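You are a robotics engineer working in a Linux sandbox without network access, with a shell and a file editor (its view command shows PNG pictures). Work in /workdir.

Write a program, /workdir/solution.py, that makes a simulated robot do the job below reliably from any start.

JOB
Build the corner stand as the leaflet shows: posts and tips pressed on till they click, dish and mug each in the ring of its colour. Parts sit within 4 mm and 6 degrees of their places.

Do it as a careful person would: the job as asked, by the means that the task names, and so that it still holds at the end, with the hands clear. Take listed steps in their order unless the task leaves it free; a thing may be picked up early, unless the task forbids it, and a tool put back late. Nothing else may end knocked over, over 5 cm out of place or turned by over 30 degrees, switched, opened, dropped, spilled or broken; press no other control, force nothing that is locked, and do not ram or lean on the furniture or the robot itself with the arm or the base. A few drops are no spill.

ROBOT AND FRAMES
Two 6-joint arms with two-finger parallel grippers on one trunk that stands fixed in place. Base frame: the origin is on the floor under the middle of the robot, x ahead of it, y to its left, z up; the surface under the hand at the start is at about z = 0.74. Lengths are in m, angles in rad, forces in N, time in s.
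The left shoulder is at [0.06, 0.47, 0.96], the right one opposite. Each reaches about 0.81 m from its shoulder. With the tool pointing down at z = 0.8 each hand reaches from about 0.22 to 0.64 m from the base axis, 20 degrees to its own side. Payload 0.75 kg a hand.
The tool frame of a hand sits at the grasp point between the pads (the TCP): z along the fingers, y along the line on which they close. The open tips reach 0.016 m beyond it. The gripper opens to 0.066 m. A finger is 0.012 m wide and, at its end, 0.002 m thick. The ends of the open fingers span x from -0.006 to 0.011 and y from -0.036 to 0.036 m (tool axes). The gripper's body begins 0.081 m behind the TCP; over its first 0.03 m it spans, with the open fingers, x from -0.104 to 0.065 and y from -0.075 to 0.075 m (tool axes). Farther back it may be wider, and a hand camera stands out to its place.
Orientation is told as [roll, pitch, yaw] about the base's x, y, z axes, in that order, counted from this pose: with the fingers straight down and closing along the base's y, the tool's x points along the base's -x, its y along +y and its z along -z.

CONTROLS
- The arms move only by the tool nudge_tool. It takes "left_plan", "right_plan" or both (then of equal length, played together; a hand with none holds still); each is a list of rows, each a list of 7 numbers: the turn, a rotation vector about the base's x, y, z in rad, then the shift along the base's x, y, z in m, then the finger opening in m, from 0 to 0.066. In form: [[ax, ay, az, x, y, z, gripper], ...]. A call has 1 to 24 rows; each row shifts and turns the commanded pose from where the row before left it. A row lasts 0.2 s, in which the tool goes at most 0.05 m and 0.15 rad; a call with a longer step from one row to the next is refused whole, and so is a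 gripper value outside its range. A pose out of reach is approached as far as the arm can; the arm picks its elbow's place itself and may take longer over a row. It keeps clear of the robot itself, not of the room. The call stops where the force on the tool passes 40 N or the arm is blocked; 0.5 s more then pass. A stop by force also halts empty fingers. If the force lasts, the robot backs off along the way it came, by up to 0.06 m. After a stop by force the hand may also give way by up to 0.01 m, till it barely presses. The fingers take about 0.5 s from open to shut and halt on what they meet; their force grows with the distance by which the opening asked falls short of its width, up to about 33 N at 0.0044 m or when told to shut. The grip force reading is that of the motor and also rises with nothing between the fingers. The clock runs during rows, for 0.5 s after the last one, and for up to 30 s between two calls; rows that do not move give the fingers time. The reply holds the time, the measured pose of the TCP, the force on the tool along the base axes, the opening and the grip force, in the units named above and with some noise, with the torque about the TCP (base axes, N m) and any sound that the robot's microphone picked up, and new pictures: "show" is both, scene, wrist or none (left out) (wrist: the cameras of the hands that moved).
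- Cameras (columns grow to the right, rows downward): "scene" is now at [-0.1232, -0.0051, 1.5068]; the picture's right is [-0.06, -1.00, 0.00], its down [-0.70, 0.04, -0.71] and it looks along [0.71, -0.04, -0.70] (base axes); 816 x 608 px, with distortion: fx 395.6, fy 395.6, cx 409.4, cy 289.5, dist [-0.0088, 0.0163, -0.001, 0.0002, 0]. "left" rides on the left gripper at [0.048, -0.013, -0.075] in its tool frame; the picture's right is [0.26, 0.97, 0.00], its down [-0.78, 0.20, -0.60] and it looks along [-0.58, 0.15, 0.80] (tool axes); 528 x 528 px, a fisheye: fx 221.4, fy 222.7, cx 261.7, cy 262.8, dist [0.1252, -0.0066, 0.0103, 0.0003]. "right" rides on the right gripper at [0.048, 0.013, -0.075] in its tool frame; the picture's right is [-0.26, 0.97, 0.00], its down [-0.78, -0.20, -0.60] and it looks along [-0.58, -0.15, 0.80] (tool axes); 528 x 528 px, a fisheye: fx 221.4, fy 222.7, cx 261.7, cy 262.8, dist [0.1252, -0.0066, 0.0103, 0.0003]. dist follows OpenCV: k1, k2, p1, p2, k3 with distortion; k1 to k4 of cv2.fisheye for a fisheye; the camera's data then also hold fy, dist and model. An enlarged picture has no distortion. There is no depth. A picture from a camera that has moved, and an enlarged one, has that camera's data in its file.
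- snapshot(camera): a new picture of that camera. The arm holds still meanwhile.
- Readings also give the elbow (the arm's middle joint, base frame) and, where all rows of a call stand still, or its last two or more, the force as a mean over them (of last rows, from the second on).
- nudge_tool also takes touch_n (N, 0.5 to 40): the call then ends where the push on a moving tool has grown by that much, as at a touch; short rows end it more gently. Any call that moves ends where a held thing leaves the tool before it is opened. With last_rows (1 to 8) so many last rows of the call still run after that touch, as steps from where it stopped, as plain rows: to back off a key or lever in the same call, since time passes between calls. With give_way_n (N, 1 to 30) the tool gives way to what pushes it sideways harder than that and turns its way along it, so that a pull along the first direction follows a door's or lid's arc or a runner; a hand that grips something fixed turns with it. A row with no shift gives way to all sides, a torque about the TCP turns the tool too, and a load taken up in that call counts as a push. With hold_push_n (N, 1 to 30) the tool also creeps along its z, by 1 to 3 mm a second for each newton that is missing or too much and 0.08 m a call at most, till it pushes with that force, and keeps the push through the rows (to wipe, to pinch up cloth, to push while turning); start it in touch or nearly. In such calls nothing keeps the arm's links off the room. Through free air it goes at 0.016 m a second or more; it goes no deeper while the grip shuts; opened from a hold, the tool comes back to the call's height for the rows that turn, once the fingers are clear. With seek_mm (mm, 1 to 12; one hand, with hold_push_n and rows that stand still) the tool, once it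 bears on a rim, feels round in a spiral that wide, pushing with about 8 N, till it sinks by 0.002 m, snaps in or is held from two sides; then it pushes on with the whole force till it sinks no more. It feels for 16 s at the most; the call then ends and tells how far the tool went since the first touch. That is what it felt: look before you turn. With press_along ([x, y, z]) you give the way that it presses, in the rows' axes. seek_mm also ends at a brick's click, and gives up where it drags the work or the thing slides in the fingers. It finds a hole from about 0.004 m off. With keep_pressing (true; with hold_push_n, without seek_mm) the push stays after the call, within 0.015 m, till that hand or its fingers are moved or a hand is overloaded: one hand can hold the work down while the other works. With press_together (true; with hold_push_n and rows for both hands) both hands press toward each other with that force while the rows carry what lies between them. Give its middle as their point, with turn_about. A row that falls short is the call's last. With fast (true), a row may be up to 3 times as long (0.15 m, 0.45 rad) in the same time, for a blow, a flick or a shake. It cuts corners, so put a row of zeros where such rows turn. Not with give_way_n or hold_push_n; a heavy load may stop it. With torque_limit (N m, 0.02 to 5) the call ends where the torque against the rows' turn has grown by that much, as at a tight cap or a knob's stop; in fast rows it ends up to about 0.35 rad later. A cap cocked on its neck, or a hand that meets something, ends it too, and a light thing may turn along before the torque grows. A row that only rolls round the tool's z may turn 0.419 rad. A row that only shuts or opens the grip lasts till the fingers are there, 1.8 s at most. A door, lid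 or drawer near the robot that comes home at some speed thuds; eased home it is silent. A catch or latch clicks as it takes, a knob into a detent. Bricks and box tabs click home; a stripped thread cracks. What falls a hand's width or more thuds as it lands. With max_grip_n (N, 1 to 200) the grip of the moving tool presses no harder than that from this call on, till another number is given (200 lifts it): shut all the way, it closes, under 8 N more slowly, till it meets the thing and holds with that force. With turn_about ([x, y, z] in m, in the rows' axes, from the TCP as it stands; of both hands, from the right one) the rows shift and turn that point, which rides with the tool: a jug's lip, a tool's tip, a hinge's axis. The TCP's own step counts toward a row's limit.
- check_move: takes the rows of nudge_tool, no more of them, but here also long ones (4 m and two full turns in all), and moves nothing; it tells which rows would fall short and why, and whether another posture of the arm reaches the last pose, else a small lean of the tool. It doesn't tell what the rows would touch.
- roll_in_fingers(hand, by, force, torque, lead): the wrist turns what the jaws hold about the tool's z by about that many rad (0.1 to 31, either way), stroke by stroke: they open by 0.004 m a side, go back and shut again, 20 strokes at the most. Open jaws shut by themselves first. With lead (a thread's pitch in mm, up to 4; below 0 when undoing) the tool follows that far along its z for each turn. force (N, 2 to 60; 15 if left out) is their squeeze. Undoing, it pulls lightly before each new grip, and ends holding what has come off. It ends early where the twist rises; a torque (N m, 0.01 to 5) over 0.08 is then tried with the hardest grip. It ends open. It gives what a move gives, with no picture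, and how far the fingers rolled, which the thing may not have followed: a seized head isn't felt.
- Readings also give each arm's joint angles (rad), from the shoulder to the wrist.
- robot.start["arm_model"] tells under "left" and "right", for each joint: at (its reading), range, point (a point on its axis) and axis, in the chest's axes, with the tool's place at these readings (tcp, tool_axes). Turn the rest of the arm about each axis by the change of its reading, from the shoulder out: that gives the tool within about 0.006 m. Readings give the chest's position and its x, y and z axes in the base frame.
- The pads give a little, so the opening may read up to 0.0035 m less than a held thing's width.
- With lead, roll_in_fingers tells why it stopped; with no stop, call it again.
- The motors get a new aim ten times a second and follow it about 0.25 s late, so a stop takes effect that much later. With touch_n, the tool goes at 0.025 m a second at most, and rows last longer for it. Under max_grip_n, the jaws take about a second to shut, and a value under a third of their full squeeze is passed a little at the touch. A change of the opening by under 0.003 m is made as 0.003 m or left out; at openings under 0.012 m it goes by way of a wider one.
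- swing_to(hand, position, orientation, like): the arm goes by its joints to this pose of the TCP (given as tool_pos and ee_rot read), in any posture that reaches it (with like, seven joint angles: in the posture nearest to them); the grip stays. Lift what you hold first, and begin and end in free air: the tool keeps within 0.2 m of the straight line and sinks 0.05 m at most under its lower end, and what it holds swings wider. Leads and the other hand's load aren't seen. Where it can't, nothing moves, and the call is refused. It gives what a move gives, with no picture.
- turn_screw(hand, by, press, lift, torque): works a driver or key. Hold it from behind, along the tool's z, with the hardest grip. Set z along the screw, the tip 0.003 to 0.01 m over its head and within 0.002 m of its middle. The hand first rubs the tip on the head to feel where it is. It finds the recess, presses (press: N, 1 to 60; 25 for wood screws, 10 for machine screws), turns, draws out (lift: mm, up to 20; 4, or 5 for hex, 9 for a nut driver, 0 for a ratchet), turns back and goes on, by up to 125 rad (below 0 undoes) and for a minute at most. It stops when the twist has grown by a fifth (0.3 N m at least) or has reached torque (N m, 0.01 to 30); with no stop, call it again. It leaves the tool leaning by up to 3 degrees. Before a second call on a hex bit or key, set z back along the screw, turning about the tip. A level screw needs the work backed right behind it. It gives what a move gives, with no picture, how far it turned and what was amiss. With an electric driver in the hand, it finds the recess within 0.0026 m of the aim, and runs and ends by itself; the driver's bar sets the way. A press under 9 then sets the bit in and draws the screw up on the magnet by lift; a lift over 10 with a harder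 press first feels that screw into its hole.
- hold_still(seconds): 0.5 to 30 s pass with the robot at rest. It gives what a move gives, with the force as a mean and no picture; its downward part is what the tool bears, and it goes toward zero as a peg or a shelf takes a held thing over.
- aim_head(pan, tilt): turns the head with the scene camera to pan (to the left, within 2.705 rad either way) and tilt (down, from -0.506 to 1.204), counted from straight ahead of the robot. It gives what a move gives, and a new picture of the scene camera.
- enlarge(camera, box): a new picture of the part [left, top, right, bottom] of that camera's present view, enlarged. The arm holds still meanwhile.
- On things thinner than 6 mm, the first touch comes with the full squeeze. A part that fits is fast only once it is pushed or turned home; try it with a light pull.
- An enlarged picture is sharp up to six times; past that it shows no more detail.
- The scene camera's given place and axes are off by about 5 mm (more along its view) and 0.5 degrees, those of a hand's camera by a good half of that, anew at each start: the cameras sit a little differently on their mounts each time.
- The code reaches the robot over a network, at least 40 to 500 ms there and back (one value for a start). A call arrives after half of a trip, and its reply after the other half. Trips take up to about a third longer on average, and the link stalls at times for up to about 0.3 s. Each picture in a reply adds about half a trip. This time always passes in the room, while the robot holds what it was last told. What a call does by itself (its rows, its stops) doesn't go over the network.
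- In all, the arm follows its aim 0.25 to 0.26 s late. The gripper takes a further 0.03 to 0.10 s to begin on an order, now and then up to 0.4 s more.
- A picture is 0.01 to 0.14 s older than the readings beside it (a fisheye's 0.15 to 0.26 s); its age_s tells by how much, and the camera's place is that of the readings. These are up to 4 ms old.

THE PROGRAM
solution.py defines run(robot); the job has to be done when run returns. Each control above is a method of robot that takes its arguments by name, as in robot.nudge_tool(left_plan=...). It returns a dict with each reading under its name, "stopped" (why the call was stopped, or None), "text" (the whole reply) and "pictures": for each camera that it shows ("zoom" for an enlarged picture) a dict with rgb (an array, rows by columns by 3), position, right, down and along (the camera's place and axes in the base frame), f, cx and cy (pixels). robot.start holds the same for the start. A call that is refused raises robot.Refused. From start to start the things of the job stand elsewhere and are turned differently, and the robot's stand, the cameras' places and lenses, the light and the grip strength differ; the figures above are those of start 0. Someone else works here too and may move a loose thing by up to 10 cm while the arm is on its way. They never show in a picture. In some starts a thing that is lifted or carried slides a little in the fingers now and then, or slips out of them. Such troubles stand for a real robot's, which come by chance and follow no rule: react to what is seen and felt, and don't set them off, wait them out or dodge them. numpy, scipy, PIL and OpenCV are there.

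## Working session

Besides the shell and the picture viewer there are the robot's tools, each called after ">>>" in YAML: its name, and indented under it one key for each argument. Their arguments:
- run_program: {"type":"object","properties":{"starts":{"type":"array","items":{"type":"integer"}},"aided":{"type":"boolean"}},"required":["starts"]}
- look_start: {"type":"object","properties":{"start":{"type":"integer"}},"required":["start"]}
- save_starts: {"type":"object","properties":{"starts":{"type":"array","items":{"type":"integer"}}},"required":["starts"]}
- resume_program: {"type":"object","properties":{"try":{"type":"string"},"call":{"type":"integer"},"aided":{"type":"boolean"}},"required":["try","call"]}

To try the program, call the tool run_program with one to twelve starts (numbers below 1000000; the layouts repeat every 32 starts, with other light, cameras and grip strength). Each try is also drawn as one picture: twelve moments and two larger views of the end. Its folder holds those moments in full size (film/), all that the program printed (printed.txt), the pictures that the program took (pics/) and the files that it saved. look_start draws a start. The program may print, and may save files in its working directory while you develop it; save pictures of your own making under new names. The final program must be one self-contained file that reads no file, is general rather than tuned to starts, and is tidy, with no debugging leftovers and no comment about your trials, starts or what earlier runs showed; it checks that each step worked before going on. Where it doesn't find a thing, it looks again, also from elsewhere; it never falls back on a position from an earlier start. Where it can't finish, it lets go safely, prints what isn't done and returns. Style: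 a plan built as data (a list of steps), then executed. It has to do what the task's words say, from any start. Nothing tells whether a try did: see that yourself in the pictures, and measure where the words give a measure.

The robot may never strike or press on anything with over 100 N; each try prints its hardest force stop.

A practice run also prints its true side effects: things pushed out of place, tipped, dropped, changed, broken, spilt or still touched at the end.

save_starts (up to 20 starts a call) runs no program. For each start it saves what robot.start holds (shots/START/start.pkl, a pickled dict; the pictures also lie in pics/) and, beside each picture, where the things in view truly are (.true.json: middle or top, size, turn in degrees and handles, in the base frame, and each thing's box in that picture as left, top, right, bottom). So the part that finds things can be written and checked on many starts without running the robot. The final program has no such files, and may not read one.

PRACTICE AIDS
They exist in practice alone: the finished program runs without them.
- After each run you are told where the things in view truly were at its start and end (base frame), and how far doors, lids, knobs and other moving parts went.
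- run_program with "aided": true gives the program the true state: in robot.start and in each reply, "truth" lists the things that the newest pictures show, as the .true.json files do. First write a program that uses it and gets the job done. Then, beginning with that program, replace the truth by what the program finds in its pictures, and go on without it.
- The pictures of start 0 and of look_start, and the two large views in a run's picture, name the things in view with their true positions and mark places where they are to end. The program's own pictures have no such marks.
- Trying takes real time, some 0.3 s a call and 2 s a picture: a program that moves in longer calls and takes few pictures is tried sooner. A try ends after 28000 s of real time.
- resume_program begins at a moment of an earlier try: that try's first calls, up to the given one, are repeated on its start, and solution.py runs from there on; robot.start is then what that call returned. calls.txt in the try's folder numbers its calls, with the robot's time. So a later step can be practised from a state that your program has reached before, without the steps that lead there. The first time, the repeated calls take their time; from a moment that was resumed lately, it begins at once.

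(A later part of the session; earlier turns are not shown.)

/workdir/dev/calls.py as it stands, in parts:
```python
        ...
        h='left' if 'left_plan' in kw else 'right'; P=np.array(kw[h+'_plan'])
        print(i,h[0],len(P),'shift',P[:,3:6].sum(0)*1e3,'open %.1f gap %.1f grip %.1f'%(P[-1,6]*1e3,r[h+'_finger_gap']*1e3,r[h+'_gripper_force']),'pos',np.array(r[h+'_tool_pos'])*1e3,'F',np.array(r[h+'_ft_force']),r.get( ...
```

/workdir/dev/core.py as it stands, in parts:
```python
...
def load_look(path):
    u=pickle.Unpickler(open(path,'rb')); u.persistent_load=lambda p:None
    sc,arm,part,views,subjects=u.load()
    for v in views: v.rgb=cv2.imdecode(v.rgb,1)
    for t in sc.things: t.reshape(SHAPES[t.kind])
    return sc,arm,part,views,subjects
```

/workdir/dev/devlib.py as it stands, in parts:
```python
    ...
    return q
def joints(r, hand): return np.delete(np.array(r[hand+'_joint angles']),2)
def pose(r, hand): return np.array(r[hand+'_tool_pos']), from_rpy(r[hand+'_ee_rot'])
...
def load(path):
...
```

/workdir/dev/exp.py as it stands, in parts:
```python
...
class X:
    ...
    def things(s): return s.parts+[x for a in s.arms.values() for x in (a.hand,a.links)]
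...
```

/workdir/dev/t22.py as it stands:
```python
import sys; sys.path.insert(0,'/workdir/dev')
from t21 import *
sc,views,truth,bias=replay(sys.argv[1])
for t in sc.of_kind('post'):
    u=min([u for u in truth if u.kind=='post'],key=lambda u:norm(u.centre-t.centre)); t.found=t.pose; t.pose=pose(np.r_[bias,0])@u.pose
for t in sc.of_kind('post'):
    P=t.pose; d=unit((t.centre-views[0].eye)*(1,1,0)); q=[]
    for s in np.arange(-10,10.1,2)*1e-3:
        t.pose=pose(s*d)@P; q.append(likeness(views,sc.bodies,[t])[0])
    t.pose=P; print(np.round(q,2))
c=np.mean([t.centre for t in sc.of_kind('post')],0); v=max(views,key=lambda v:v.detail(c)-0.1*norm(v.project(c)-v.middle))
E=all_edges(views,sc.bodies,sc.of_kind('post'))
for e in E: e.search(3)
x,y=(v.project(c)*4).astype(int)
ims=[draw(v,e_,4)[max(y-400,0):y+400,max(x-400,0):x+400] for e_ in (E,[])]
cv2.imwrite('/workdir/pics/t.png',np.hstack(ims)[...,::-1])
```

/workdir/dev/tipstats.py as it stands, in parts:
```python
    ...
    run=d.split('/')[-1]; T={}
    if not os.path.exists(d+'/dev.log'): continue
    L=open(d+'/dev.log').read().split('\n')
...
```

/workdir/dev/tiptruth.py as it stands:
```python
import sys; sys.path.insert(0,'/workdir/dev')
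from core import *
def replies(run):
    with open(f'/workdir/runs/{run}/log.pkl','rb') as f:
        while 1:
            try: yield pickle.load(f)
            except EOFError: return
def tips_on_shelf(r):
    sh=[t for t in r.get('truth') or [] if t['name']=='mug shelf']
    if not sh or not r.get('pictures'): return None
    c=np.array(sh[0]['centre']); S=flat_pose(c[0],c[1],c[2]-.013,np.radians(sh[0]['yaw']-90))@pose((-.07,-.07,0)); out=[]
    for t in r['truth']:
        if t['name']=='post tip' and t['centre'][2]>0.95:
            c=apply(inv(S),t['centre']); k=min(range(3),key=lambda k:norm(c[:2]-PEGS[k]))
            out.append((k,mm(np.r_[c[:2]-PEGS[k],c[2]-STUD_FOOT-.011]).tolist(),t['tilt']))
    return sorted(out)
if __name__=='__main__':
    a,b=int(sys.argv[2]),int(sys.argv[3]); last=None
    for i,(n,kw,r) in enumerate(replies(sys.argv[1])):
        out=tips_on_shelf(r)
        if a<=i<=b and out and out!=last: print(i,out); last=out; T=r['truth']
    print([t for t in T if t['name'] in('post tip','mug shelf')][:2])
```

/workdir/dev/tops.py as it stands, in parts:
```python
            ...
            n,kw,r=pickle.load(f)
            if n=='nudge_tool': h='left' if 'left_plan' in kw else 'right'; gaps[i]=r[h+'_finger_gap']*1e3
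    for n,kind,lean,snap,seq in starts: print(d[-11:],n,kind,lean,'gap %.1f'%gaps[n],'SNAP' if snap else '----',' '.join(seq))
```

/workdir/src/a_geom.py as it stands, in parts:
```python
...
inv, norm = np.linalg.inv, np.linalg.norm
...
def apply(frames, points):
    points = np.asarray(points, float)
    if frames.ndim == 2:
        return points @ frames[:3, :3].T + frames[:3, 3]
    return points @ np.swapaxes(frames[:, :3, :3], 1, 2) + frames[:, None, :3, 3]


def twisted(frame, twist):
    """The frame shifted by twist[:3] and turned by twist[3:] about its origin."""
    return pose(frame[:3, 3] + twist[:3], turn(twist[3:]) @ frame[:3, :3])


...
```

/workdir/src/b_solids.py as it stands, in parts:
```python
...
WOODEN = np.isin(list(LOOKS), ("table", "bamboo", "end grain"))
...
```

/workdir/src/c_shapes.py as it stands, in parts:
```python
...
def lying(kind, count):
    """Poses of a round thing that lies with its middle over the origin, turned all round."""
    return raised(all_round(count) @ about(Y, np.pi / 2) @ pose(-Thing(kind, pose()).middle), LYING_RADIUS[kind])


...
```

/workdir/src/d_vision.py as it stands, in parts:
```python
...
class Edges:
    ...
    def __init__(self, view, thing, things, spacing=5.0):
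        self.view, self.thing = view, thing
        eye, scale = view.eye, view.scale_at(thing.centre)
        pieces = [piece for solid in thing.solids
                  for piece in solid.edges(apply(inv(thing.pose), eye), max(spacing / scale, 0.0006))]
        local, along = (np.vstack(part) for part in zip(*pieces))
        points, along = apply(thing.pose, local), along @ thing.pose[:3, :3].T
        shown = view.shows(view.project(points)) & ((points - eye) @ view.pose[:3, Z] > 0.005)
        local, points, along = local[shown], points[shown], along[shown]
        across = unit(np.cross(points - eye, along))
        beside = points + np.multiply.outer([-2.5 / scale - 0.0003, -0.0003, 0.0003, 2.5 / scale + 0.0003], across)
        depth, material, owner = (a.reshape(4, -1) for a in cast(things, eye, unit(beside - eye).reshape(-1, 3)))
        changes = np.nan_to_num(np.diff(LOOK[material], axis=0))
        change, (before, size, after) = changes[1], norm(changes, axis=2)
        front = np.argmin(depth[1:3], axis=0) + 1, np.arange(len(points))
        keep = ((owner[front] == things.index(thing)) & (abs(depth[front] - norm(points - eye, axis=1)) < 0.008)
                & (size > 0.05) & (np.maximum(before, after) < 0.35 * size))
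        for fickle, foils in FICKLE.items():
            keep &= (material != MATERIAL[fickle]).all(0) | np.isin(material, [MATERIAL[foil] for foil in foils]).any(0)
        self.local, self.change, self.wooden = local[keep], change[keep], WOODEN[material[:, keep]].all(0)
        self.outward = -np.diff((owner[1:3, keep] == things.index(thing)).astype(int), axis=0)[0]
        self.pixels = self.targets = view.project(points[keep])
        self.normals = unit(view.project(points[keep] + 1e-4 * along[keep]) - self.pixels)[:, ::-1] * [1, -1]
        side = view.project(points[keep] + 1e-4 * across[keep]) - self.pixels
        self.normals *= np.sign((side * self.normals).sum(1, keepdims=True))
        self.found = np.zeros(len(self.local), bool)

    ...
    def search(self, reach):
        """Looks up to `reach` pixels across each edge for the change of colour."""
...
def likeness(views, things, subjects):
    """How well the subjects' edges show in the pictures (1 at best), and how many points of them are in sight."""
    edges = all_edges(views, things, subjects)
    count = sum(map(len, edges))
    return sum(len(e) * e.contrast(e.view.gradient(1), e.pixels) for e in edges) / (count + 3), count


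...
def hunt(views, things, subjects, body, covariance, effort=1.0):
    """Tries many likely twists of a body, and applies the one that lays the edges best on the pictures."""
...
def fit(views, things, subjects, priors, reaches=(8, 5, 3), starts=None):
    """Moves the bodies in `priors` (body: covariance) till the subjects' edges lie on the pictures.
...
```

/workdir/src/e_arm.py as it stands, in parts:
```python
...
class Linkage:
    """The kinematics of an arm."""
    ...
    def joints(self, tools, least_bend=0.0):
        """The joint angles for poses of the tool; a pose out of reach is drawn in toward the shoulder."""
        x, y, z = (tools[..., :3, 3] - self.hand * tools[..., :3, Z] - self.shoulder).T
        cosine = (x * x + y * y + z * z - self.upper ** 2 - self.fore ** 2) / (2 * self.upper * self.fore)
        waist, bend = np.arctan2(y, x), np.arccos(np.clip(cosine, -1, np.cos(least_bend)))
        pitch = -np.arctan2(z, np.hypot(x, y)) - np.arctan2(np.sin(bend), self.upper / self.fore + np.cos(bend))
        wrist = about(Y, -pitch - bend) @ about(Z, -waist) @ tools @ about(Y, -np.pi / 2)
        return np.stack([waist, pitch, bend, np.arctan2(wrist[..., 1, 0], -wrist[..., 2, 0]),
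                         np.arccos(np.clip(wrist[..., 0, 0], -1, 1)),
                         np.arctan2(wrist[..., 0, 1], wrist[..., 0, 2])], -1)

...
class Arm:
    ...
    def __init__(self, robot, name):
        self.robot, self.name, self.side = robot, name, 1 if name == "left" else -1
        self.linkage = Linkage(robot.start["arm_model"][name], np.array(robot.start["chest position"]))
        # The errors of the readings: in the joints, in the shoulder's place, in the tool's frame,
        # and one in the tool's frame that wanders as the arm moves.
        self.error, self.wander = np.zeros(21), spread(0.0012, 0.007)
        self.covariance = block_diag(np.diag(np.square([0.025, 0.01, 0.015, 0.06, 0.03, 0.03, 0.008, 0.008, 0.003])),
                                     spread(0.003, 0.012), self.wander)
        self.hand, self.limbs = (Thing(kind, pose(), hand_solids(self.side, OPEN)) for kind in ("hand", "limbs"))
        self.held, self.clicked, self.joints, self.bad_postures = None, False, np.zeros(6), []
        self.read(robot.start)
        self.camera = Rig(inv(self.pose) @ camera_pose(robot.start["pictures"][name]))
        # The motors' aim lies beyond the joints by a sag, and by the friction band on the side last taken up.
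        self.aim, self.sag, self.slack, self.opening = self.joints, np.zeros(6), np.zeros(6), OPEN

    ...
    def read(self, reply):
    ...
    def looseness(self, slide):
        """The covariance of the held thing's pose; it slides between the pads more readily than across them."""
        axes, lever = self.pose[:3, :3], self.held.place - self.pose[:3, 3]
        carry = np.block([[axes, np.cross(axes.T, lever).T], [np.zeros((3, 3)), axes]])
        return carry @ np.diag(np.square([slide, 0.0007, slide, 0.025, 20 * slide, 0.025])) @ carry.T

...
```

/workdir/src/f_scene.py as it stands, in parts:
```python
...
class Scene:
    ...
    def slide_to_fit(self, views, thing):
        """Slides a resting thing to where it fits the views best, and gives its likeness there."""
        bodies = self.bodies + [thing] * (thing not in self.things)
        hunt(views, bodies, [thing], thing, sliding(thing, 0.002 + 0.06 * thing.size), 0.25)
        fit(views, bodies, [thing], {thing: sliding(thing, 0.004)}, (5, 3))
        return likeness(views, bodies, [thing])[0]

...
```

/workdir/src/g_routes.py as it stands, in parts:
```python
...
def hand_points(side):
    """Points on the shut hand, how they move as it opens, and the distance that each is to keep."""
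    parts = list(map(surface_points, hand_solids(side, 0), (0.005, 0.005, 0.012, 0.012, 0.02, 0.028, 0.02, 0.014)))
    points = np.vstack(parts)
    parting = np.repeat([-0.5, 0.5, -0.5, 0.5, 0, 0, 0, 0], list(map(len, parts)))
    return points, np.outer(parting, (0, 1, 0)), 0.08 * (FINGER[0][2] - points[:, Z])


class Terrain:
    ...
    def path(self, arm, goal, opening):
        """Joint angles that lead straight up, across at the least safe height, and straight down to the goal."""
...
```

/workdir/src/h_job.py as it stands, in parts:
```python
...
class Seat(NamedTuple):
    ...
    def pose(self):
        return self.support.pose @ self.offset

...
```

```bash
cd /workdir && cat > /tmp/t.py <<'E'
import sys; sys.path.insert(0,'/workdir/dev')
from tiptruth import *
for d in sorted(glob.glob('/workdir/runs/02[3-9]*')):
    if 'out of reach' not in open(d+'/dev.log').read() if os.path.exists(d+'/dev.log') else True: continue
    prev=None
    for i,(n,kw,r) in enumerate(replies(d.split('/')[-1])):
        k=[k for k in r if 'out of reach' in k]
        if k:
            h='left' if 'left_plan' in kw else 'right'; P=np.array(kw[h+'_plan'])
            print(d[-11:],i,k,r[k[0]],'rows',len(P),'shift',P[:,3:6].sum(0)*1e3,'turn',P[:,:3].sum(0)); print('   before',prev[h+'_tool_pos'],prev[h+'_joint angles'],'\n   after ',r[h+'_tool_pos'],r[h+'_joint angles'],r[h+'_ee_rot'],r[h+'_elbow'],'other',r[('right' if h=='left' else 'left')+'_tool_pos']); print('   ',r['text'][:300].replace('\n',' | '))
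        if n=='nudge_tool': prev=r
E
python /tmp/t.py; grep -h -B4 -A12 "held thing left" runs/02[3-9]*/dev.log | cut -c1-170 | grep -v " press " | head -70
```

```text
024_start31 422 ['left hand out of reach, approached as far as the arm can'] row 1 (row 1: the arm would meet the robot's body; short by 0.006 m and 0.017 rad) rows 7 shift [ 14.6188  -5.0156 -58.4749] turn [-0.1389 -0.0497 -0.0424]
   before [0.2155, 0.3925, 0.8655] [-0.222, -0.265, 0.0, 2.738, 0.719, 0.988, 0.77] 
   after  [0.2161, 0.3925, 0.8598] [-0.225, -0.227, 0.0, 2.74, 0.737, 0.969, 0.733] [-0.014, 0.613, 1.487] [0.051, 0.4678, 1.266] other [0.2926, -0.5606, 1.061]
    time: 783.6 | left_tool_pos: [0.2161, 0.3925, 0.8598] | left_ee_rot: [-0.014, 0.613, 1.487] | left_ft_force: [0.3, -0.2, 1.3] | left_torque: [-0.06, 0.07, -0.04] | left_finger_gap: 0.0366 | left_gripper_force: 0.0 | left_joint angles: [-0.225, -0.227, 0.0, 2.74, 0.737, 0.969, 0.733] | left_elbow: [0.051, 0.4678, 1.
024_start31 435 ['left hand out of reach, approached as far as the arm can'] row 4 (row 4: the arm would meet the robot's body; short by 0.007 m and 0.017 rad) rows 6 shift [  0.3238  -4.3868 -52.8892] turn [-0.0771  0.0392 -0.0249]
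   before [0.2352, 0.3961, 0.8653] [0.112, -0.363, 0.0, 2.683, 0.389, 0.792, 1.307] 
   after  [0.2362, 0.3934, 0.8254] [0.066, -0.157, 0.0, 2.721, 0.581, 0.632, 1.031] [-0.047, 0.328, 1.442] [0.0721, 0.4692, 1.2659] other [0.2924, -0.5606, 1.0611]
    time: 809.5 | left_tool_pos: [0.2362, 0.3934, 0.8254] | left_ee_rot: [-0.047, 0.328, 1.442] | left_ft_force: [0.6, -0.9, 2.1] | left_torque: [-0.01, 0.11, -0.06] | left_finger_gap: 0.0366 | left_gripper_force: 0.0 | left_joint angles: [0.066, -0.157, 0.0, 2.721, 0.581, 0.632, 1.031] | left_elbow: [0.0721, 0.4692, 1
024_start31 461 ['left hand out of reach, approached as far as the arm can'] row 4 (row 4: the arm would meet the robot's body; short by 0.007 m and 0.0 rad) rows 6 shift [  0.3209   0.8081 -53.3214] turn [-0.0467 -0.0231 -0.016 ]
   before [0.2338, 0.3913, 0.8702] [0.164, -0.368, 0.0, 2.658, 0.342, 0.826, -1.723] 
   after  [0.2343, 0.3907, 0.8284] [0.127, -0.201, 0.0, 2.733, 0.52, 0.606, -1.983] [0.061, -0.288, -1.688] [0.059, 0.47, 1.266] other [0.2923, -0.5606, 1.0613]
    time: 855.0 | left_tool_pos: [0.2343, 0.3907, 0.8284] | left_ee_rot: [0.061, -0.288, -1.688] | left_ft_force: [0.5, -0.5, 1.2] | left_torque: [0.01, 0.09, -0.04] | left_finger_gap: 0.0366 | left_gripper_force: 0.1 | left_joint angles: [0.127, -0.201, 0.0, 2.733, 0.52, 0.606, -1.983] | left_elbow: [0.059, 0.47, 1.26
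029_start31 619 ['right hand out of reach, approached as far as the arm can'] row 2 (row 2: the arm would meet the robot's body; short by 0.009 m and 0.0 rad) rows 6 shift [  2.3991  -0.1768 -57.5629] turn [-0.0104  0.024  -0.0152]
   before [0.2868, -0.0134, 0.8397] [1.349, 0.777, 0.0, 1.26, -0.674, 1.328, -1.065] 
   after  [0.2888, -0.0132, 0.8221] [1.342, 0.808, 0.0, 1.264, -0.672, 1.297, -1.049] [-0.042, 0.656, 2.643] [0.118, -0.219, 1.1241] other [0.2961, 0.5469, 1.0496]
    time: 1114.8 | left_tool_pos: [0.2961, 0.5469, 1.0496] | left_ee_rot: [0.089, -0.344, 0.208] | left_ft_force: [0.7, -0.1, -0.1] | left_torque: [-0.02, -0.01, 0.01] | left_finger_gap: 0.0297 | left_gripper_force: 0.1 | left_joint angles: [-0.257, -0.599, 0.0, 2.185, -0.077, 1.21, -0.019] | left_elbow: [-0.0561, 0.44
029_start31 663 ['left hand out of reach, approached as far as the arm can'] row 1 (row 1: the arm would meet the robot's body; short by 0.017 m and 0.017 rad) rows 5 shift [  9.9576  -0.2093 -41.0621] turn [-0.0411  0.0125  0.0414]
   before [0.2749, -0.0404, 0.824] [1.326, 0.623, 0.0, 1.627, -0.915, 0.565, -1.813] 
   after  [0.2744, -0.04, 0.823] [1.326, 0.623, 0.0, 1.627, -0.915, 0.565, -1.813] [-0.108, 0.66, 2.395] [0.114, 0.2529, 1.169] other [0.2974, -0.5567, 1.05]
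    time: 1208.4 | left_tool_pos: [0.2744, -0.04, 0.823] | left_ee_rot: [-0.108, 0.66, 2.395] | left_ft_force: [0.0, -0.7, 0.5] | left_torque: [0.01, 0.02, 0.07] | left_finger_gap: 0.0396 | left_gripper_force: 0.0 | left_joint angles: [1.326, 0.623, 0.0, 1.627, -0.915, 0.565, -1.813] | left_elbow: [0.114, 0.2529, 1.169
 44  183 PRINT Trouble: the right camera does not show the tip where expected
 55  216 found tip 0.31 [ 0.46  -0.042  0.75 ] axis [-0.  1.  0.] [17.4 -5.8  0.5]
 55  218  deliver seat [0.496 0.103 0.76 ] gap 16.5 [ 0.94 -0.38  0.71 -0.07  0.39  0.04]
 56  222    heard thud
 56  222    STOPPED stopped in row 10 (right hand): the held thing left the tool; the commanded pose is now the measured one
 56  222 PRINT Trouble: the right arm stopped: stopped in row 10 (right hand): the held thing left the tool; the commanded pose is now the measured one
 64  246 found post 0.36 [0.235 0.332 0.751] axis [-0.  1.  0.] [-180.2  437.1  -40.7]
 67  265 found tip 0.26 [ 0.46  -0.042  0.749] axis [-0.  1. -0.] [17.5 -5.6  0.5]
 67  268 ROUTE post on the x right cost 2.5 lean 0.80 w18 [ 0.481 -0.156  0.745] [ 0.37 -0.55  1.12  0.83  1.22 -2.11]
 71  276   look#8 q [0.78 0.72] hand [-0.6 -0.4 -0.6 -0.   0.1  0. ]  part [-0.5  0.3 -0. ] err [0.  1.7 0. ] tilt 0
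 74  280   look#9 q [0.76 0.7 ] hand [ 0.  -0.2  0.5 -0.1 -0.1 -0. ]  part [ 0.2 -0.2 -0. ] err [0.1 2.  0. ] tilt 0
 78  284   grasp miss [ 0.9  0.5  0.3  0.2 -0.1  0.3]
 80  288  deliver seat [0.496 0.102 0.76 ] gap 16.5 [ 1.   -0.34  0.65 -0.51  0.5   0.64]
 85  301   look#10 q [0.81 0.87] hand [-1.  -0.5  0.3  0.2 -0.  -0.1]  inhand [-0.6  1.1  1.  -0.7 -0.4  0.7] err [-0.7  1.1  0.9] tilt 2
 89  307   look#11 q [0.8 0.9] hand [-0.6  0.1  1.1 -0.3 -0.  -0.3]  inhand [-0.2 -0.1  0.3  0.  -0.1 -0. ] err [-0.9  1.   1.8] tilt 2
 93  313   look#12 q [0.81 0.88] hand [-0.1  0.1  0.   0.   0.  -0. ]  inhand [ 0.  -0.1  0.1  0.   0.1 -0. ] err [-1.1  0.7  1.5] tilt 1
 97  320   hover [ 0.5  0.1 17.   0.   0.2 -0.1]
--
473 1065 ROUTE mug shelf on the x left cost 0.7 lean 0.30 w3 [0.578 0.278 0.745] [-0.5  -0.81  1.59 -0.34  0.59  0.86]
479 1078   look#68 q [0.9  0.88] hand [-2.5  1.1 -0.3  0.5 -0.4  0.1]  part [ 4.   0.2 -0. ] err [ 1.1  1.  -0. ] tilt 0
482 1081   look#69 q [0.87 0.82] hand [-0.   0.1 -0.3  0.2 -0.1  0.1]  part [-0.3 -0.4  0. ] err [ 1.1  1.2 -0. ] tilt 0
486 1086   grasp miss [ 0.5  0.4  0.  -0.2 -0.1  0.2]
488 1088    STOPPED stopped in row 5 (left hand): the held thing left the tool; the commanded pose is now the measured one
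488 1088 PRINT Trouble: the left arm stopped: stopped in row 5 (left hand): the held thing left the tool; the commanded pose is now the measured one
498 1107 found mug shelf 0.94 [0.504 0.206 0.758] axis [-0. -0.  1.] [-6.3  1.1 -0. ]
498 1109 ROUTE mug shelf on the x left cost 0.8 lean 0.30 w3 [0.573 0.278 0.745] [-0.46 -0.79  1.55  0.22  0.59 -0.65]
502 1123   look#70 q [0.93 0.97] hand [-2.6 -0.1 -0.3  0.   0.1  0.1]  part [ 5.3  0.5 -0. ] err [ 0.4  1.1 -0. ] tilt 0
505 1126   look#71 q [0.9  0.94] hand [-0.6  0.   0.1 -0.  -0.   0.4]  part [-0.5 -0.1 -0. ] err [ 1.7  0.4 -0. ] tilt 0
510 1132   grasp miss [ 0.9 -0.1  0.6 -0.2 -0.2  0.2]
512 1137  deliver seat [0.521 0.059 0.947] gap 2.1 [-0.86 -0.74  0.73  0.18  1.41 -0.77]
516 1149   look#72 q [0.82 0.86] hand [-1.5 -1.  -1.9  0.1  0.2 -0.1]  inhand [ 0.5 -0.7  0.3  0.1  0.3  0.4] err [ 0.6 -0.5 -0.4] tilt 1
520 1157   look#73 q [0.82 0.85] hand [-0.2 -0.2 -0.3 -0.  -0.   0.1]  inhand [ 0.   0.2 -0.2 -0.1 -0.  -0. ] err [ 0.5 -0.6 -0.6] tilt 1
524 1166   look#74 q [0.83 0.85] hand [-0.1 -0.1  0.1 -0.   0.  -0. ]  inhand [-0.1 -0.1 -0.1 -0.  -0.   0.1] err [ 1.4 -0.8 -0.5] tilt 1
529 1176   hover [ 0.3  0.7 14.3  0.  -0.1  0.1]
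534 1185   look#75 q [0.85 0.87] hand [-0.  -0.2 -0.5  0.1  0.  -0.1]  inhand [ 0.  -0.1  0.   0.3  0.  -0.1] err [ 1.5 -0.2 -0.9] tilt 0
--
681 1496   look#93 q [0.8  0.57] hand [ 1.  -0.5  1.1 -0.   0.2 -0. ]  part [-0.6  0.2  0. ] err [ 0.2 -2.9  0.4] tilt 87
685 1500 ways [np.float64(0.43), np.float64(0.34), np.float64(0.36)]
685 1500   look#94 q [0.64 0.38] hand [ 0.4 -0.7 -0.3  0.1  0.   0.1]  part [-4.   5.8 -0. ] err [-3.8  4.   0.4] tilt 87
687 1503   grasp miss [-0.6  0.4  0.6 -0.  -0.2 -0.1]
689 1506    STOPPED stopped in row 6 (right hand): the held thing left the tool; the commanded pose is now the measured one
689 1506 PRINT Trouble: the right arm stopped: stopped in row 6 (right hand): the held thing left the tool; the commanded pose is now the measured one
703 1551 Traceback (most recent call last):
  File "/workdir/dev/runner.py", line 61, in run
    if robot.start.get('time')==0: core.run(rec)
                                   ~~~~~~~~^^^^^
  File "src/h_job.py", line 408, in run
  File "src/h_job.py", line 399, in build
  File "src/h_job.py", line 382, in attempt
  File "src/h_job.py", line 275, in take_stock
  File "src/f_scene.py", line 124, in survey
  File "src/f_scene.py", line 158, in search
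  File "src/f_scene.py", line 201, in find
  File "src/f_scene.py", line 197, in merit
```

```bash
cd /workdir && cat > /tmp/t.py <<'E'
import sys; sys.path.insert(0,'/workdir/dev')
from tiptruth import *
st=pickle.load(open('/workdir/shots/0/start.pkl','rb'))
LK={h:Linkage(st['arm_model'][h],np.array(st['chest position'])) for h in('left','right')}; print(LK['left'].shoulder)
rows=[]
for d in sorted(glob.glob('/workdir/runs/02[4-9]*')):
    try:
      for i,(n,kw,r) in enumerate(replies(d.split('/')[-1])):
        if n!='nudge_tool': continue
        h='left' if 'left_plan' in kw else 'right'; T=pose(r[h+'_tool_pos'],Rotation.from_euler('xyz',r[h+'_ee_rot']).as_matrix())@FINGERS_DOWN
        p,part,_=hand_points(1 if h=='left' else -1); P=apply(T,p+r[h+'_finger_gap']*part); k=norm(P[:,:2],axis=1).argmin()
        c=P[abs(P[:,1])<.15]
        rows.append((norm(P[k,:2]),d[-11:],i,P[k].round(3),p[k].round(3),'minx %.3f'%(c[:,0].min() if len(c) else 9),'STOP' if any('out of reach' in q for q in r) else ''))
    except Exception as e: pass
rows.sort(key=lambda r:r[0]); seen=collections.Counter()
for r in rows[:150]:
    seen[r[1],r[2]//15]+=1
    if seen[r[1],r[2]//15]<=1 or r[-1]: print('%.3f'%r[0],*r[1:])
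E
python /tmp/t.py
```

```text
[0.0599 0.47   0.9601]
0.106 /026_start8 539 [0.102 0.03  0.937] [ 0.035 -0.038 -0.23 ] minx 0.102 
0.106 /026_start8 540 [0.102 0.03  0.937] [ 0.035 -0.038 -0.23 ] minx 0.102 
0.114 029_start31 663 [0.111 0.026 0.979] [-0.035  0.038 -0.23 ] minx 0.111 STOP
0.114 029_start31 659 [0.111 0.026 0.98 ] [-0.035  0.038 -0.23 ] minx 0.111 
0.119 029_start31 616 [0.116 0.025 0.998] [-0.035  0.038 -0.23 ] minx 0.114 
0.122 029_start31 619 [0.119 0.025 0.982] [-0.035  0.038 -0.23 ] minx 0.116 STOP
0.129 029_start31 675 [0.128 0.018 0.987] [ 0.035 -0.038 -0.23 ] minx 0.128 
0.132 029_start31 635 [0.132 0.012 0.991] [-0.035  0.038 -0.23 ] minx 0.128 
0.140 029_start31 614 [0.139 0.019 1.235] [-0.035  0.038 -0.23 ] minx 0.136 
0.155 029_start16 565 [0.152 0.033 0.947] [ 0.035 -0.038 -0.23 ] minx 0.152 
0.160 029_start19 493 [ 0.154 -0.045  0.964] [ 0.035 -0.038 -0.23 ] minx 0.154 
0.164 029_start16 570 [0.16  0.034 0.91 ] [ 0.035 -0.038 -0.23 ] minx 0.160 
0.166 029_start31 486 [ 0.158 -0.052  1.022] [ 0.035 -0.038 -0.23 ] minx 0.158 
0.174 /025_start3 618 [0.17  0.037 0.973] [ 0.035 -0.038 -0.23 ] minx 0.170 
0.174 /025_start3 610 [0.17  0.039 0.941] [ 0.035 -0.038 -0.23 ] minx 0.170 
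0.175 026_start12 534 [ 0.17  -0.045  1.017] [ 0.035 -0.038 -0.23 ] minx 0.170 
0.180 026_start12 541 [ 0.174 -0.048  0.957] [ 0.035 -0.038 -0.23 ] minx 0.174 
0.193 024_start30 361 [0.185 0.055 0.974] [ 0.035  0.038 -0.23 ] minx 0.185 
0.193 /025_start3 502 [ 0.192 -0.024  0.942] [ 0.02  -0.076 -0.108] minx 0.192 
0.193 024_start30 359 [0.185 0.055 0.985] [ 0.035  0.038 -0.23 ] minx 0.185 
0.196 /025_start7 505 [ 0.196 -0.01   1.006] [ 0.035 -0.038 -0.23 ] minx 0.196 
0.196 /025_start3 513 [ 0.194 -0.031  0.866] [ 0.02  -0.076 -0.108] minx 0.194 
0.200 /025_start3 65 [ 0.2   -0.007  1.013] [ 0.035 -0.038 -0.23 ] minx 0.200 
0.200 /025_start4 640 [0.197 0.033 1.041] [ 0.035 -0.038 -0.23 ] minx 0.197 
0.201 /029_start4 476 [0.197 0.042 1.042] [ 0.035 -0.038 -0.23 ] minx 0.197 
0.201 /025_start2 682 [0.2   0.017 0.939] [-0.035  0.038 -0.23 ] minx 0.200 
0.202 029_start17 248 [0.201 0.01  1.006] [ 0.035  0.038 -0.23 ] minx 0.201 
0.203 /025_start4 652 [0.201 0.026 0.99 ] [ 0.035 -0.038 -0.23 ] minx 0.201 
0.203 /029_start4 486 [0.202 0.026 0.991] [ 0.035 -0.038 -0.23 ] minx 0.202 
0.205 /024_start4 555 [0.204 0.004 0.972] [ 0.035 -0.038 -0.23 ] minx 0.204 
0.205 029_start19 530 [ 0.203 -0.024  0.947] [ 0.035 -0.038 -0.23 ] minx 0.199 
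0.205 /024_start4 554 [0.205 0.003 0.973] [ 0.035 -0.038 -0.23 ] minx 0.205 
0.205 /025_start2 691 [0.202 0.033 0.936] [-0.035  0.038 -0.23 ] minx 0.202 
0.206 024_start30 341 [0.204 0.021 0.99 ] [ 0.035  0.038 -0.23 ] minx 0.204 
0.207 /025_start3 76 [ 0.207 -0.009  0.971] [ 0.035 -0.038 -0.23 ] minx 0.207 
```

```bash
cd /workdir && cat dev/sub.py; cat > /tmp/t.py <<'E'
import sys; sys.path.insert(0,'/workdir/dev')
import core
from core import *
cv2.setNumThreads(1)
import re
for run in sys.argv[1:]:
    d='/workdir/runs/'+run; log=open(d+'/dev.log').read()
    for f in sorted(glob.glob(d+'/dbg*_tip.jpg')):
        i=int(f[-11:-8]); 
        if not os.path.exists(d+'/look%03d.pk'%i): continue
        m=re.search(r'look#%d .*tilt (\d+)'%i,log); tilt=int(m[1]) if m else -1
        sc,arm,part,views,subjects=load_look(d+'/look%03d.pk'%i)
        if part not in sc.things: sc.things.append(part)
        P=part.pose; c=part.centre
        if part.in_hand:
            out=[]
            for k in range(4):
                part.pose=twisted(pose(c),np.r_[0,0,0,k*np.pi/2*arm.pose[:3,Y]])@pose(-c)@P
                hunt(views,sc.bodies,[part],part,arm.looseness(0.003),0.25); fit(views,sc.bodies,[part],{part:arm.looseness(0.002)},(5,3))
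                out.append('%.2f(%d)'%likeness(views,sc.bodies,[part]))
            print(run[-8:],i,'HAND tilt',tilt,'model %.0f'%np.degrees(np.arccos(min(1,P[2,2]))),*out,flush=True)
        elif c[2]<0.8:
            floor=c[2]-(LYING_RADIUS['tip'] if part.lies else .011); out=[]
            for way in [P,*(pose((*c[:2],floor))@np.array([pose(),*lying('tip',8)]))]:
                part.pose=way; q=sc.slide_to_fit(views,part); out.append((q,likeness(views,sc.bodies,[part])[1]))
            print(run[-8:],i,'REST tilt',tilt,'model %.0f'%np.degrees(np.arccos(min(1,P[2,2]))),'floor %.3f'%floor,'cur %.2f(%d) up %.2f(%d) lying'%(*out[0],*out[1]),' '.join('%.2f'%o[0] for o in out[2:]),flush=True)
E
cp /tmp/t.py dev/t22.py; python - <<'E'
import sys; sys.path.insert(0,'/workdir/dev')
s=open('/workdir/src/d_vision.py').read()
s=s.replace("""        keep = ((owner[front] == things.index(thing)) & (abs(depth[front] - norm(points - eye, axis=1)) < 0.008)
                & (size > 0.05) & (np.maximum(before, after) < 0.35 * size))
""","""        wooden = WOODEN[material].all(0)
        keep = ((owner[front] == things.index(thing)) & (abs(depth[front] - norm(points - eye, axis=1)) < 0.008)
                & (size > 0.05) & (np.maximum(before, after) < np.where(wooden, 0.6, 0.35) * size))
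""").replace("change[keep], WOODEN[material[:, keep]].all(0)","change[keep], wooden[keep]")
open('/workdir/src/d_vision.py','w').write(s)
E
(python dev/t22.py 029_start2 029_start11 029_start13 029_start17 > /tmp/a.txt 2>&1 &  python dev/t22.py 029_start31 029_start4 029_start16 029_start19 > /tmp/b.txt 2>&1; wait); cat /tmp/a.txt /tmp/b.txt | grep REST
```

```text
def sub(path, a, b):
    path='/workdir/'+path; s=open(path).read(); assert s.count(a)==1, (path,s.count(a),a); open(path,'w').write(s.replace(a,b))
def between(path, a, b, new):
    path='/workdir/'+path; s=open(path).read(); i=s.index(a); j=s.index(b,i+1) if b else len(s); open(path,'w').write(s[:i]+new+s[j:])
9_start2 67 REST tilt 0 model 0 floor 0.740 cur 0.85(46) up 0.89(46) lying 0.23 0.50 0.40 0.29 0.32 0.67 0.67 0.18
9_start2 68 REST tilt 0 model 0 floor 0.740 cur 0.80(52) up 0.77(54) lying 0.49 0.46 0.46 0.37 0.38 0.54 0.51 0.44
9_start2 74 REST tilt 0 model 0 floor 0.745 cur 0.85(38) up 0.83(39) lying 0.31 0.37 0.51 0.33 0.36 0.29 0.42 0.27
9_start2 75 REST tilt 0 model 0 floor 0.745 cur 0.14(52) up 0.16(51) lying -0.03 -0.03 0.00 0.01 -0.06 -0.03 -0.03 -0.03
9_start2 76 REST tilt 0 model 0 floor 0.745 cur 0.82(45) up 0.85(42) lying 0.52 0.35 0.18 0.47 0.30 0.42 0.26 0.54
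9_start2 77 REST tilt 0 model 0 floor 0.745 cur 0.85(52) up 0.85(52) lying 0.55 0.32 0.28 0.51 0.51 0.39 0.22 0.54
9_start2 81 REST tilt 87 model 90 floor 0.740 cur 0.65(85) up 0.40(92) lying 0.33 0.28 0.59 0.35 0.50 0.35 0.53 0.27
9_start2 82 REST tilt 87 model 90 floor 0.740 cur 0.81(72) up 0.54(55) lying 0.56 0.47 0.82 0.37 0.68 0.36 0.50 0.28
9_start2 85 REST tilt 87 model 0 floor 0.740 cur 0.52(18) up 0.50(18) lying 0.35 0.35 0.21 0.56 0.39 0.34 0.29 0.20
9_start2 86 REST tilt 87 model 0 floor 0.740 cur 0.51(44) up 0.52(41) lying 0.29 0.36 0.36 0.80 0.31 0.31 0.26 0.47
9_start2 87 REST tilt 87 model 0 floor 0.740 cur 0.46(54) up 0.43(54) lying 0.35 0.43 0.56 0.66 0.38 0.44 0.43 0.35
_start11 64 REST tilt 0 model 0 floor 0.745 cur 0.89(42) up 0.89(43) lying 0.30 0.33 0.51 0.43 0.36 0.37 0.41 0.43
_start11 65 REST tilt 0 model 0 floor 0.745 cur 0.85(53) up 0.86(52) lying 0.29 0.21 0.56 0.46 0.19 0.26 0.51 0.46
_start11 70 REST tilt 0 model 0 floor 0.740 cur 0.79(51) up 0.81(49) lying 0.51 0.37 0.49 0.35 0.44 0.48 0.64 0.59
_start11 71 REST tilt 0 model 0 floor 0.740 cur 0.69(51) up 0.70(50) lying 0.34 0.29 0.46 0.48 0.33 0.29 0.52 0.55
_start11 75 REST tilt 0 model 0 floor 0.740 cur 0.93(42) up 0.91(43) lying 0.32 0.60 0.38 0.32 0.36 0.59 0.62 0.26
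_start11 76 REST tilt 0 model 0 floor 0.740 cur 0.84(50) up 0.88(50) lying 0.22 0.44 0.43 0.39 0.39 0.59 0.45 0.46
_start13 62 REST tilt 0 model 0 floor 0.745 cur 0.86(42) up 0.87(42) lying 0.26 0.35 0.55 0.55 0.35 0.38 0.30 0.51
_start13 63 REST tilt 0 model 0 floor 0.745 cur 0.85(50) up 0.85(50) lying 0.25 0.40 0.40 0.49 0.23 0.39 0.30 0.52
_start13 74 REST tilt 0 model 0 floor 0.745 cur 0.75(52) up 0.75(52) lying 0.27 0.28 0.36 0.23 0.30 0.18 0.32 0.35
_start13 75 REST tilt 0 model 0 floor 0.745 cur 0.74(47) up 0.75(46) lying 0.39 0.36 0.46 0.28 0.35 0.31 0.39 0.20
_start13 81 REST tilt 0 model 0 floor 0.740 cur 0.85(41) up 0.84(41) lying 0.36 0.37 0.56 0.39 0.41 0.39 0.62 0.40
_start13 82 REST tilt 0 model 0 floor 0.740 cur 0.16(35) up 0.09(26) lying 0.19 0.11 0.17 0.11 0.16 0.19 0.04 0.22
_start13 83 REST tilt 0 model 0 floor 0.740 cur 0.82(43) up 0.83(42) lying 0.48 0.44 0.58 0.32 0.37 0.37 0.64 0.29
_start13 84 REST tilt 0 model 0 floor 0.740 cur 0.58(49) up 0.55(51) lying 0.39 0.37 0.49 0.31 0.32 0.46 0.30 0.32
_start13 93 REST tilt 3 model 90 floor 0.740 cur 0.26(93) up 0.22(81) lying 0.25 0.17 0.18 0.28 0.26 0.12 0.04 0.16
_start13 94 REST tilt 7 model 0 floor 0.740 cur 0.15(42) up 0.13(40) lying 0.02 0.08 0.11 0.12 -0.04 -0.03 0.12 0.11
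_start13 99 REST tilt 3 model 0 floor 0.740 cur 0.22(83) up 0.25(83) lying 0.23 0.18 0.25 0.22 0.22 0.14 0.04 0.08
_start13 104 REST tilt 3 model 90 floor 0.740 cur 0.37(45) up 0.13(23) lying 0.44 0.22 0.32 0.16 0.35 -0.01 0.32 0.14
_start13 105 REST tilt 3 model 0 floor 0.740 cur 0.26(40) up 0.26(41) lying 0.26 -0.05 -0.04 0.06 -0.04 -0.00 -0.03 0.04
_start13 122 REST tilt 3 model 90 floor 0.740 cur 0.18(86) up 0.17(77) lying 0.16 0.11 0.16 0.04 0.16 0.12 0.22 0.06
_start17 5 REST tilt 0 model 0 floor 0.740 cur 0.77(43) up 0.75(41) lying 0.23 0.30 0.41 0.55 0.53 0.30 0.34 0.46
_start17 6 REST tilt 0 model 0 floor 0.740 cur 0.92(55) up 0.91(56) lying 0.44 0.30 0.49 0.64 0.45 0.43 0.40 0.60
_start17 72 REST tilt 0 model 0 floor 0.745 cur 0.76(41) up 0.77(40) lying 0.19 0.36 0.31 0.45 0.36 0.29 0.30 0.42
_start17 73 REST tilt 0 model 0 floor 0.745 cur 0.83(57) up 0.84(53) lying 0.49 0.25 0.33 0.53 0.49 0.39 0.30 0.49
_start17 78 REST tilt 0 model 0 floor 0.745 cur 0.71(42) up 0.70(41) lying 0.42 0.30 0.30 0.14 0.42 0.16 0.39 0.34
_start17 79 REST tilt 0 model 0 floor 0.745 cur 0.76(41) up 0.76(41) lying 0.45 0.31 0.25 0.15 0.53 0.31 0.24 0.32
_start17 85 REST tilt 0 model 0 floor 0.740 cur 0.79(41) up 0.80(40) lying 0.47 0.23 0.51 0.50 0.58 0.39 0.31 0.33
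_start17 86 REST tilt 0 model 0 floor 0.740 cur 0.86(54) up 0.83(54) lying 0.50 0.34 0.34 0.50 0.67 0.48 0.34 0.46
_start31 5 REST tilt 87 model 90 floor 0.740 cur 0.63(95) up 0.41(97) lying 0.34 0.37 0.63 0.29 0.38 0.41 0.45 0.28
_start31 6 REST tilt 87 model 90 floor 0.740 cur 0.79(77) up 0.47(60) lying 0.43 0.46 0.79 0.42 0.47 0.43 0.54 0.43
_start31 76 REST tilt 0 model 0 floor 0.745 cur 0.85(38) up 0.86(39) lying 0.30 0.30 0.42 0.48 0.43 0.43 0.37 0.40
_start31 77 REST tilt 0 model 0 floor 0.745 cur 0.01(53) up 0.01(53) lying 0.01 -0.00 0.00 -0.01 0.02 -0.00 0.00 -0.01
_start31 78 REST tilt 0 model 0 floor 0.745 cur 0.86(42) up 0.85(41) lying 0.36 0.37 0.40 0.53 0.29 0.44 0.39 0.47
_start31 79 REST tilt 0 model 0 floor 0.745 cur 0.88(54) up 0.89(54) lying 0.32 0.23 0.52 0.54 0.19 0.38 0.49 0.48
_start31 84 REST tilt 0 model 0 floor 0.745 cur 0.93(44) up 0.94(46) lying 0.35 0.36 0.59 0.24 0.38 0.29 0.56 0.31
_start31 85 REST tilt 0 model 0 floor 0.745 cur 0.89(52) up 0.87(53) lying 0.34 0.27 0.49 0.27 0.33 0.29 0.50 0.25
_start31 91 REST tilt 84 model 90 floor 0.741 cur 0.68(24) up 0.51(17) lying 0.34 0.34 0.42 0.67 0.53 0.30 0.33 0.65
_start31 92 REST tilt 84 model 90 floor 0.741 cur 0.59(37) up 0.46(17) lying 0.46 0.39 0.30 0.47 0.34 0.42 0.34 0.58
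_start31 93 REST tilt 84 model 90 floor 0.741 cur 0.69(96) up 0.50(78) lying 0.37 0.34 0.31 0.69 0.44 0.34 0.33 0.61
_start31 94 REST tilt 84 model 90 floor 0.741 cur 0.75(28) up 0.48(20) lying 0.31 0.37 0.33 0.75 0.53 0.43 0.33 0.59
_start31 95 REST tilt 84 model 90 floor 0.741 cur 0.79(43) up 0.47(43) lying 0.48 0.23 0.38 0.78 0.50 0.23 0.31 0.46
_start31 96 REST tilt 84 model 90 floor 0.741 cur 0.83(52) up 0.56(53) lying 0.41 0.37 0.40 0.82 0.70 0.23 0.30 0.49
9_start4 5 REST tilt 0 model 0 floor 0.740 cur 0.87(39) up 0.86(37) lying 0.36 0.28 0.46 0.49 0.46 0.42 0.38 0.36
9_start4 6 REST tilt 0 model 0 floor 0.740 cur 0.87(52) up 0.87(53) lying 0.44 0.34 0.51 0.52 0.43 0.56 0.51 0.55
9_start4 66 REST tilt 0 model 0 floor 0.745 cur 0.70(37) up 0.71(36) lying 0.18 0.32 0.35 0.44 0.39 0.25 0.20 0.29
9_start4 67 REST tilt 0 model 0 floor 0.745 cur 0.81(53) up 0.80(53) lying 0.23 0.29 0.36 0.42 0.27 0.27 0.29 0.39
9_start4 72 REST tilt 0 model 0 floor 0.745 cur 0.71(34) up 0.71(34) lying 0.24 0.35 0.38 0.43 0.42 0.37 0.32 0.19
9_start4 73 REST tilt 0 model 0 floor 0.745 cur 0.86(53) up 0.86(54) lying 0.45 0.20 0.41 0.45 0.51 0.39 0.34 0.47
9_start4 77 REST tilt 0 model 0 floor 0.740 cur 0.77(23) up 0.78(24) lying 0.42 0.35 0.44 0.49 0.35 0.60 0.60 0.53
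9_start4 78 REST tilt 0 model 0 floor 0.740 cur 0.86(45) up 0.85(43) lying 0.45 0.34 0.36 0.34 0.46 0.36 0.40 0.35
_start16 64 REST tilt 0 model 0 floor 0.745 cur 0.80(36) up 0.82(34) lying 0.28 0.47 0.36 0.59 0.45 0.34 0.32 0.39
_start16 65 REST tilt 0 model 0 floor 0.745 cur 0.90(50) up 0.91(50) lying 0.30 0.44 0.28 0.59 0.32 0.48 0.38 0.58
_start16 69 REST tilt 0 model 0 floor 0.745 cur 0.92(47) up 0.92(47) lying 0.24 0.35 0.60 0.46 0.30 0.27 0.47 0.33
_start16 70 REST tilt 0 model 0 floor 0.745 cur 0.88(51) up 0.84(54) lying 0.34 0.28 0.41 0.33 0.29 0.24 0.46 0.29
_start16 75 REST tilt 0 model 0 floor 0.740 cur 0.93(42) up 0.93(41) lying 0.24 0.52 0.53 0.27 0.40 0.67 0.61 0.27
_start16 76 REST tilt 0 model 0 floor 0.740 cur 0.92(52) up 0.93(51) lying 0.27 0.52 0.35 0.18 0.36 0.46 0.56 0.29
_start16 79 REST tilt 0 model 0 floor 0.740 cur 0.65(34) up 0.64(33) lying 0.37 0.39 0.37 0.53 0.36 0.28 0.53 0.31
_start16 80 REST tilt 0 model 0 floor 0.740 cur 0.84(45) up 0.84(43) lying 0.36 0.37 0.26 0.43 0.40 0.34 0.35 0.37
_start16 81 REST tilt 0 model 0 floor 0.740 cur 0.79(25) up 0.78(26) lying 0.35 0.41 0.42 0.41 0.38 0.55 0.43 0.47
_start16 82 REST tilt 0 model 0 floor 0.740 cur 0.90(44) up 0.89(45) lying 0.28 0.51 0.39 0.33 0.30 0.44 0.38 0.38
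_start19 66 REST tilt 0 model 0 floor 0.745 cur 0.87(22) up 0.87(22) lying 0.42 0.45 0.41 0.54 0.41 0.50 0.52 0.29
_start19 67 REST tilt 0 model 0 floor 0.745 cur 0.91(44) up 0.92(42) lying 0.38 0.21 0.39 0.37 0.41 0.22 0.42 0.34
_start19 71 REST tilt 0 model 0 floor 0.745 cur 0.89(38) up 0.91(37) lying 0.32 0.44 0.35 0.47 0.38 0.25 0.38 0.47
_start19 72 REST tilt 0 model 0 floor 0.745 cur 0.92(53) up 0.92(54) lying 0.38 0.32 0.31 0.49 0.44 0.23 0.35 0.46
_start19 76 REST tilt 0 model 0 floor 0.745 cur 0.76(37) up 0.78(38) lying 0.28 0.35 0.51 0.39 0.35 0.47 0.40 0.39
_start19 77 REST tilt 0 model 0 floor 0.745 cur 0.86(52) up 0.87(54) lying 0.31 0.32 0.44 0.51 0.21 0.35 0.45 0.41
```

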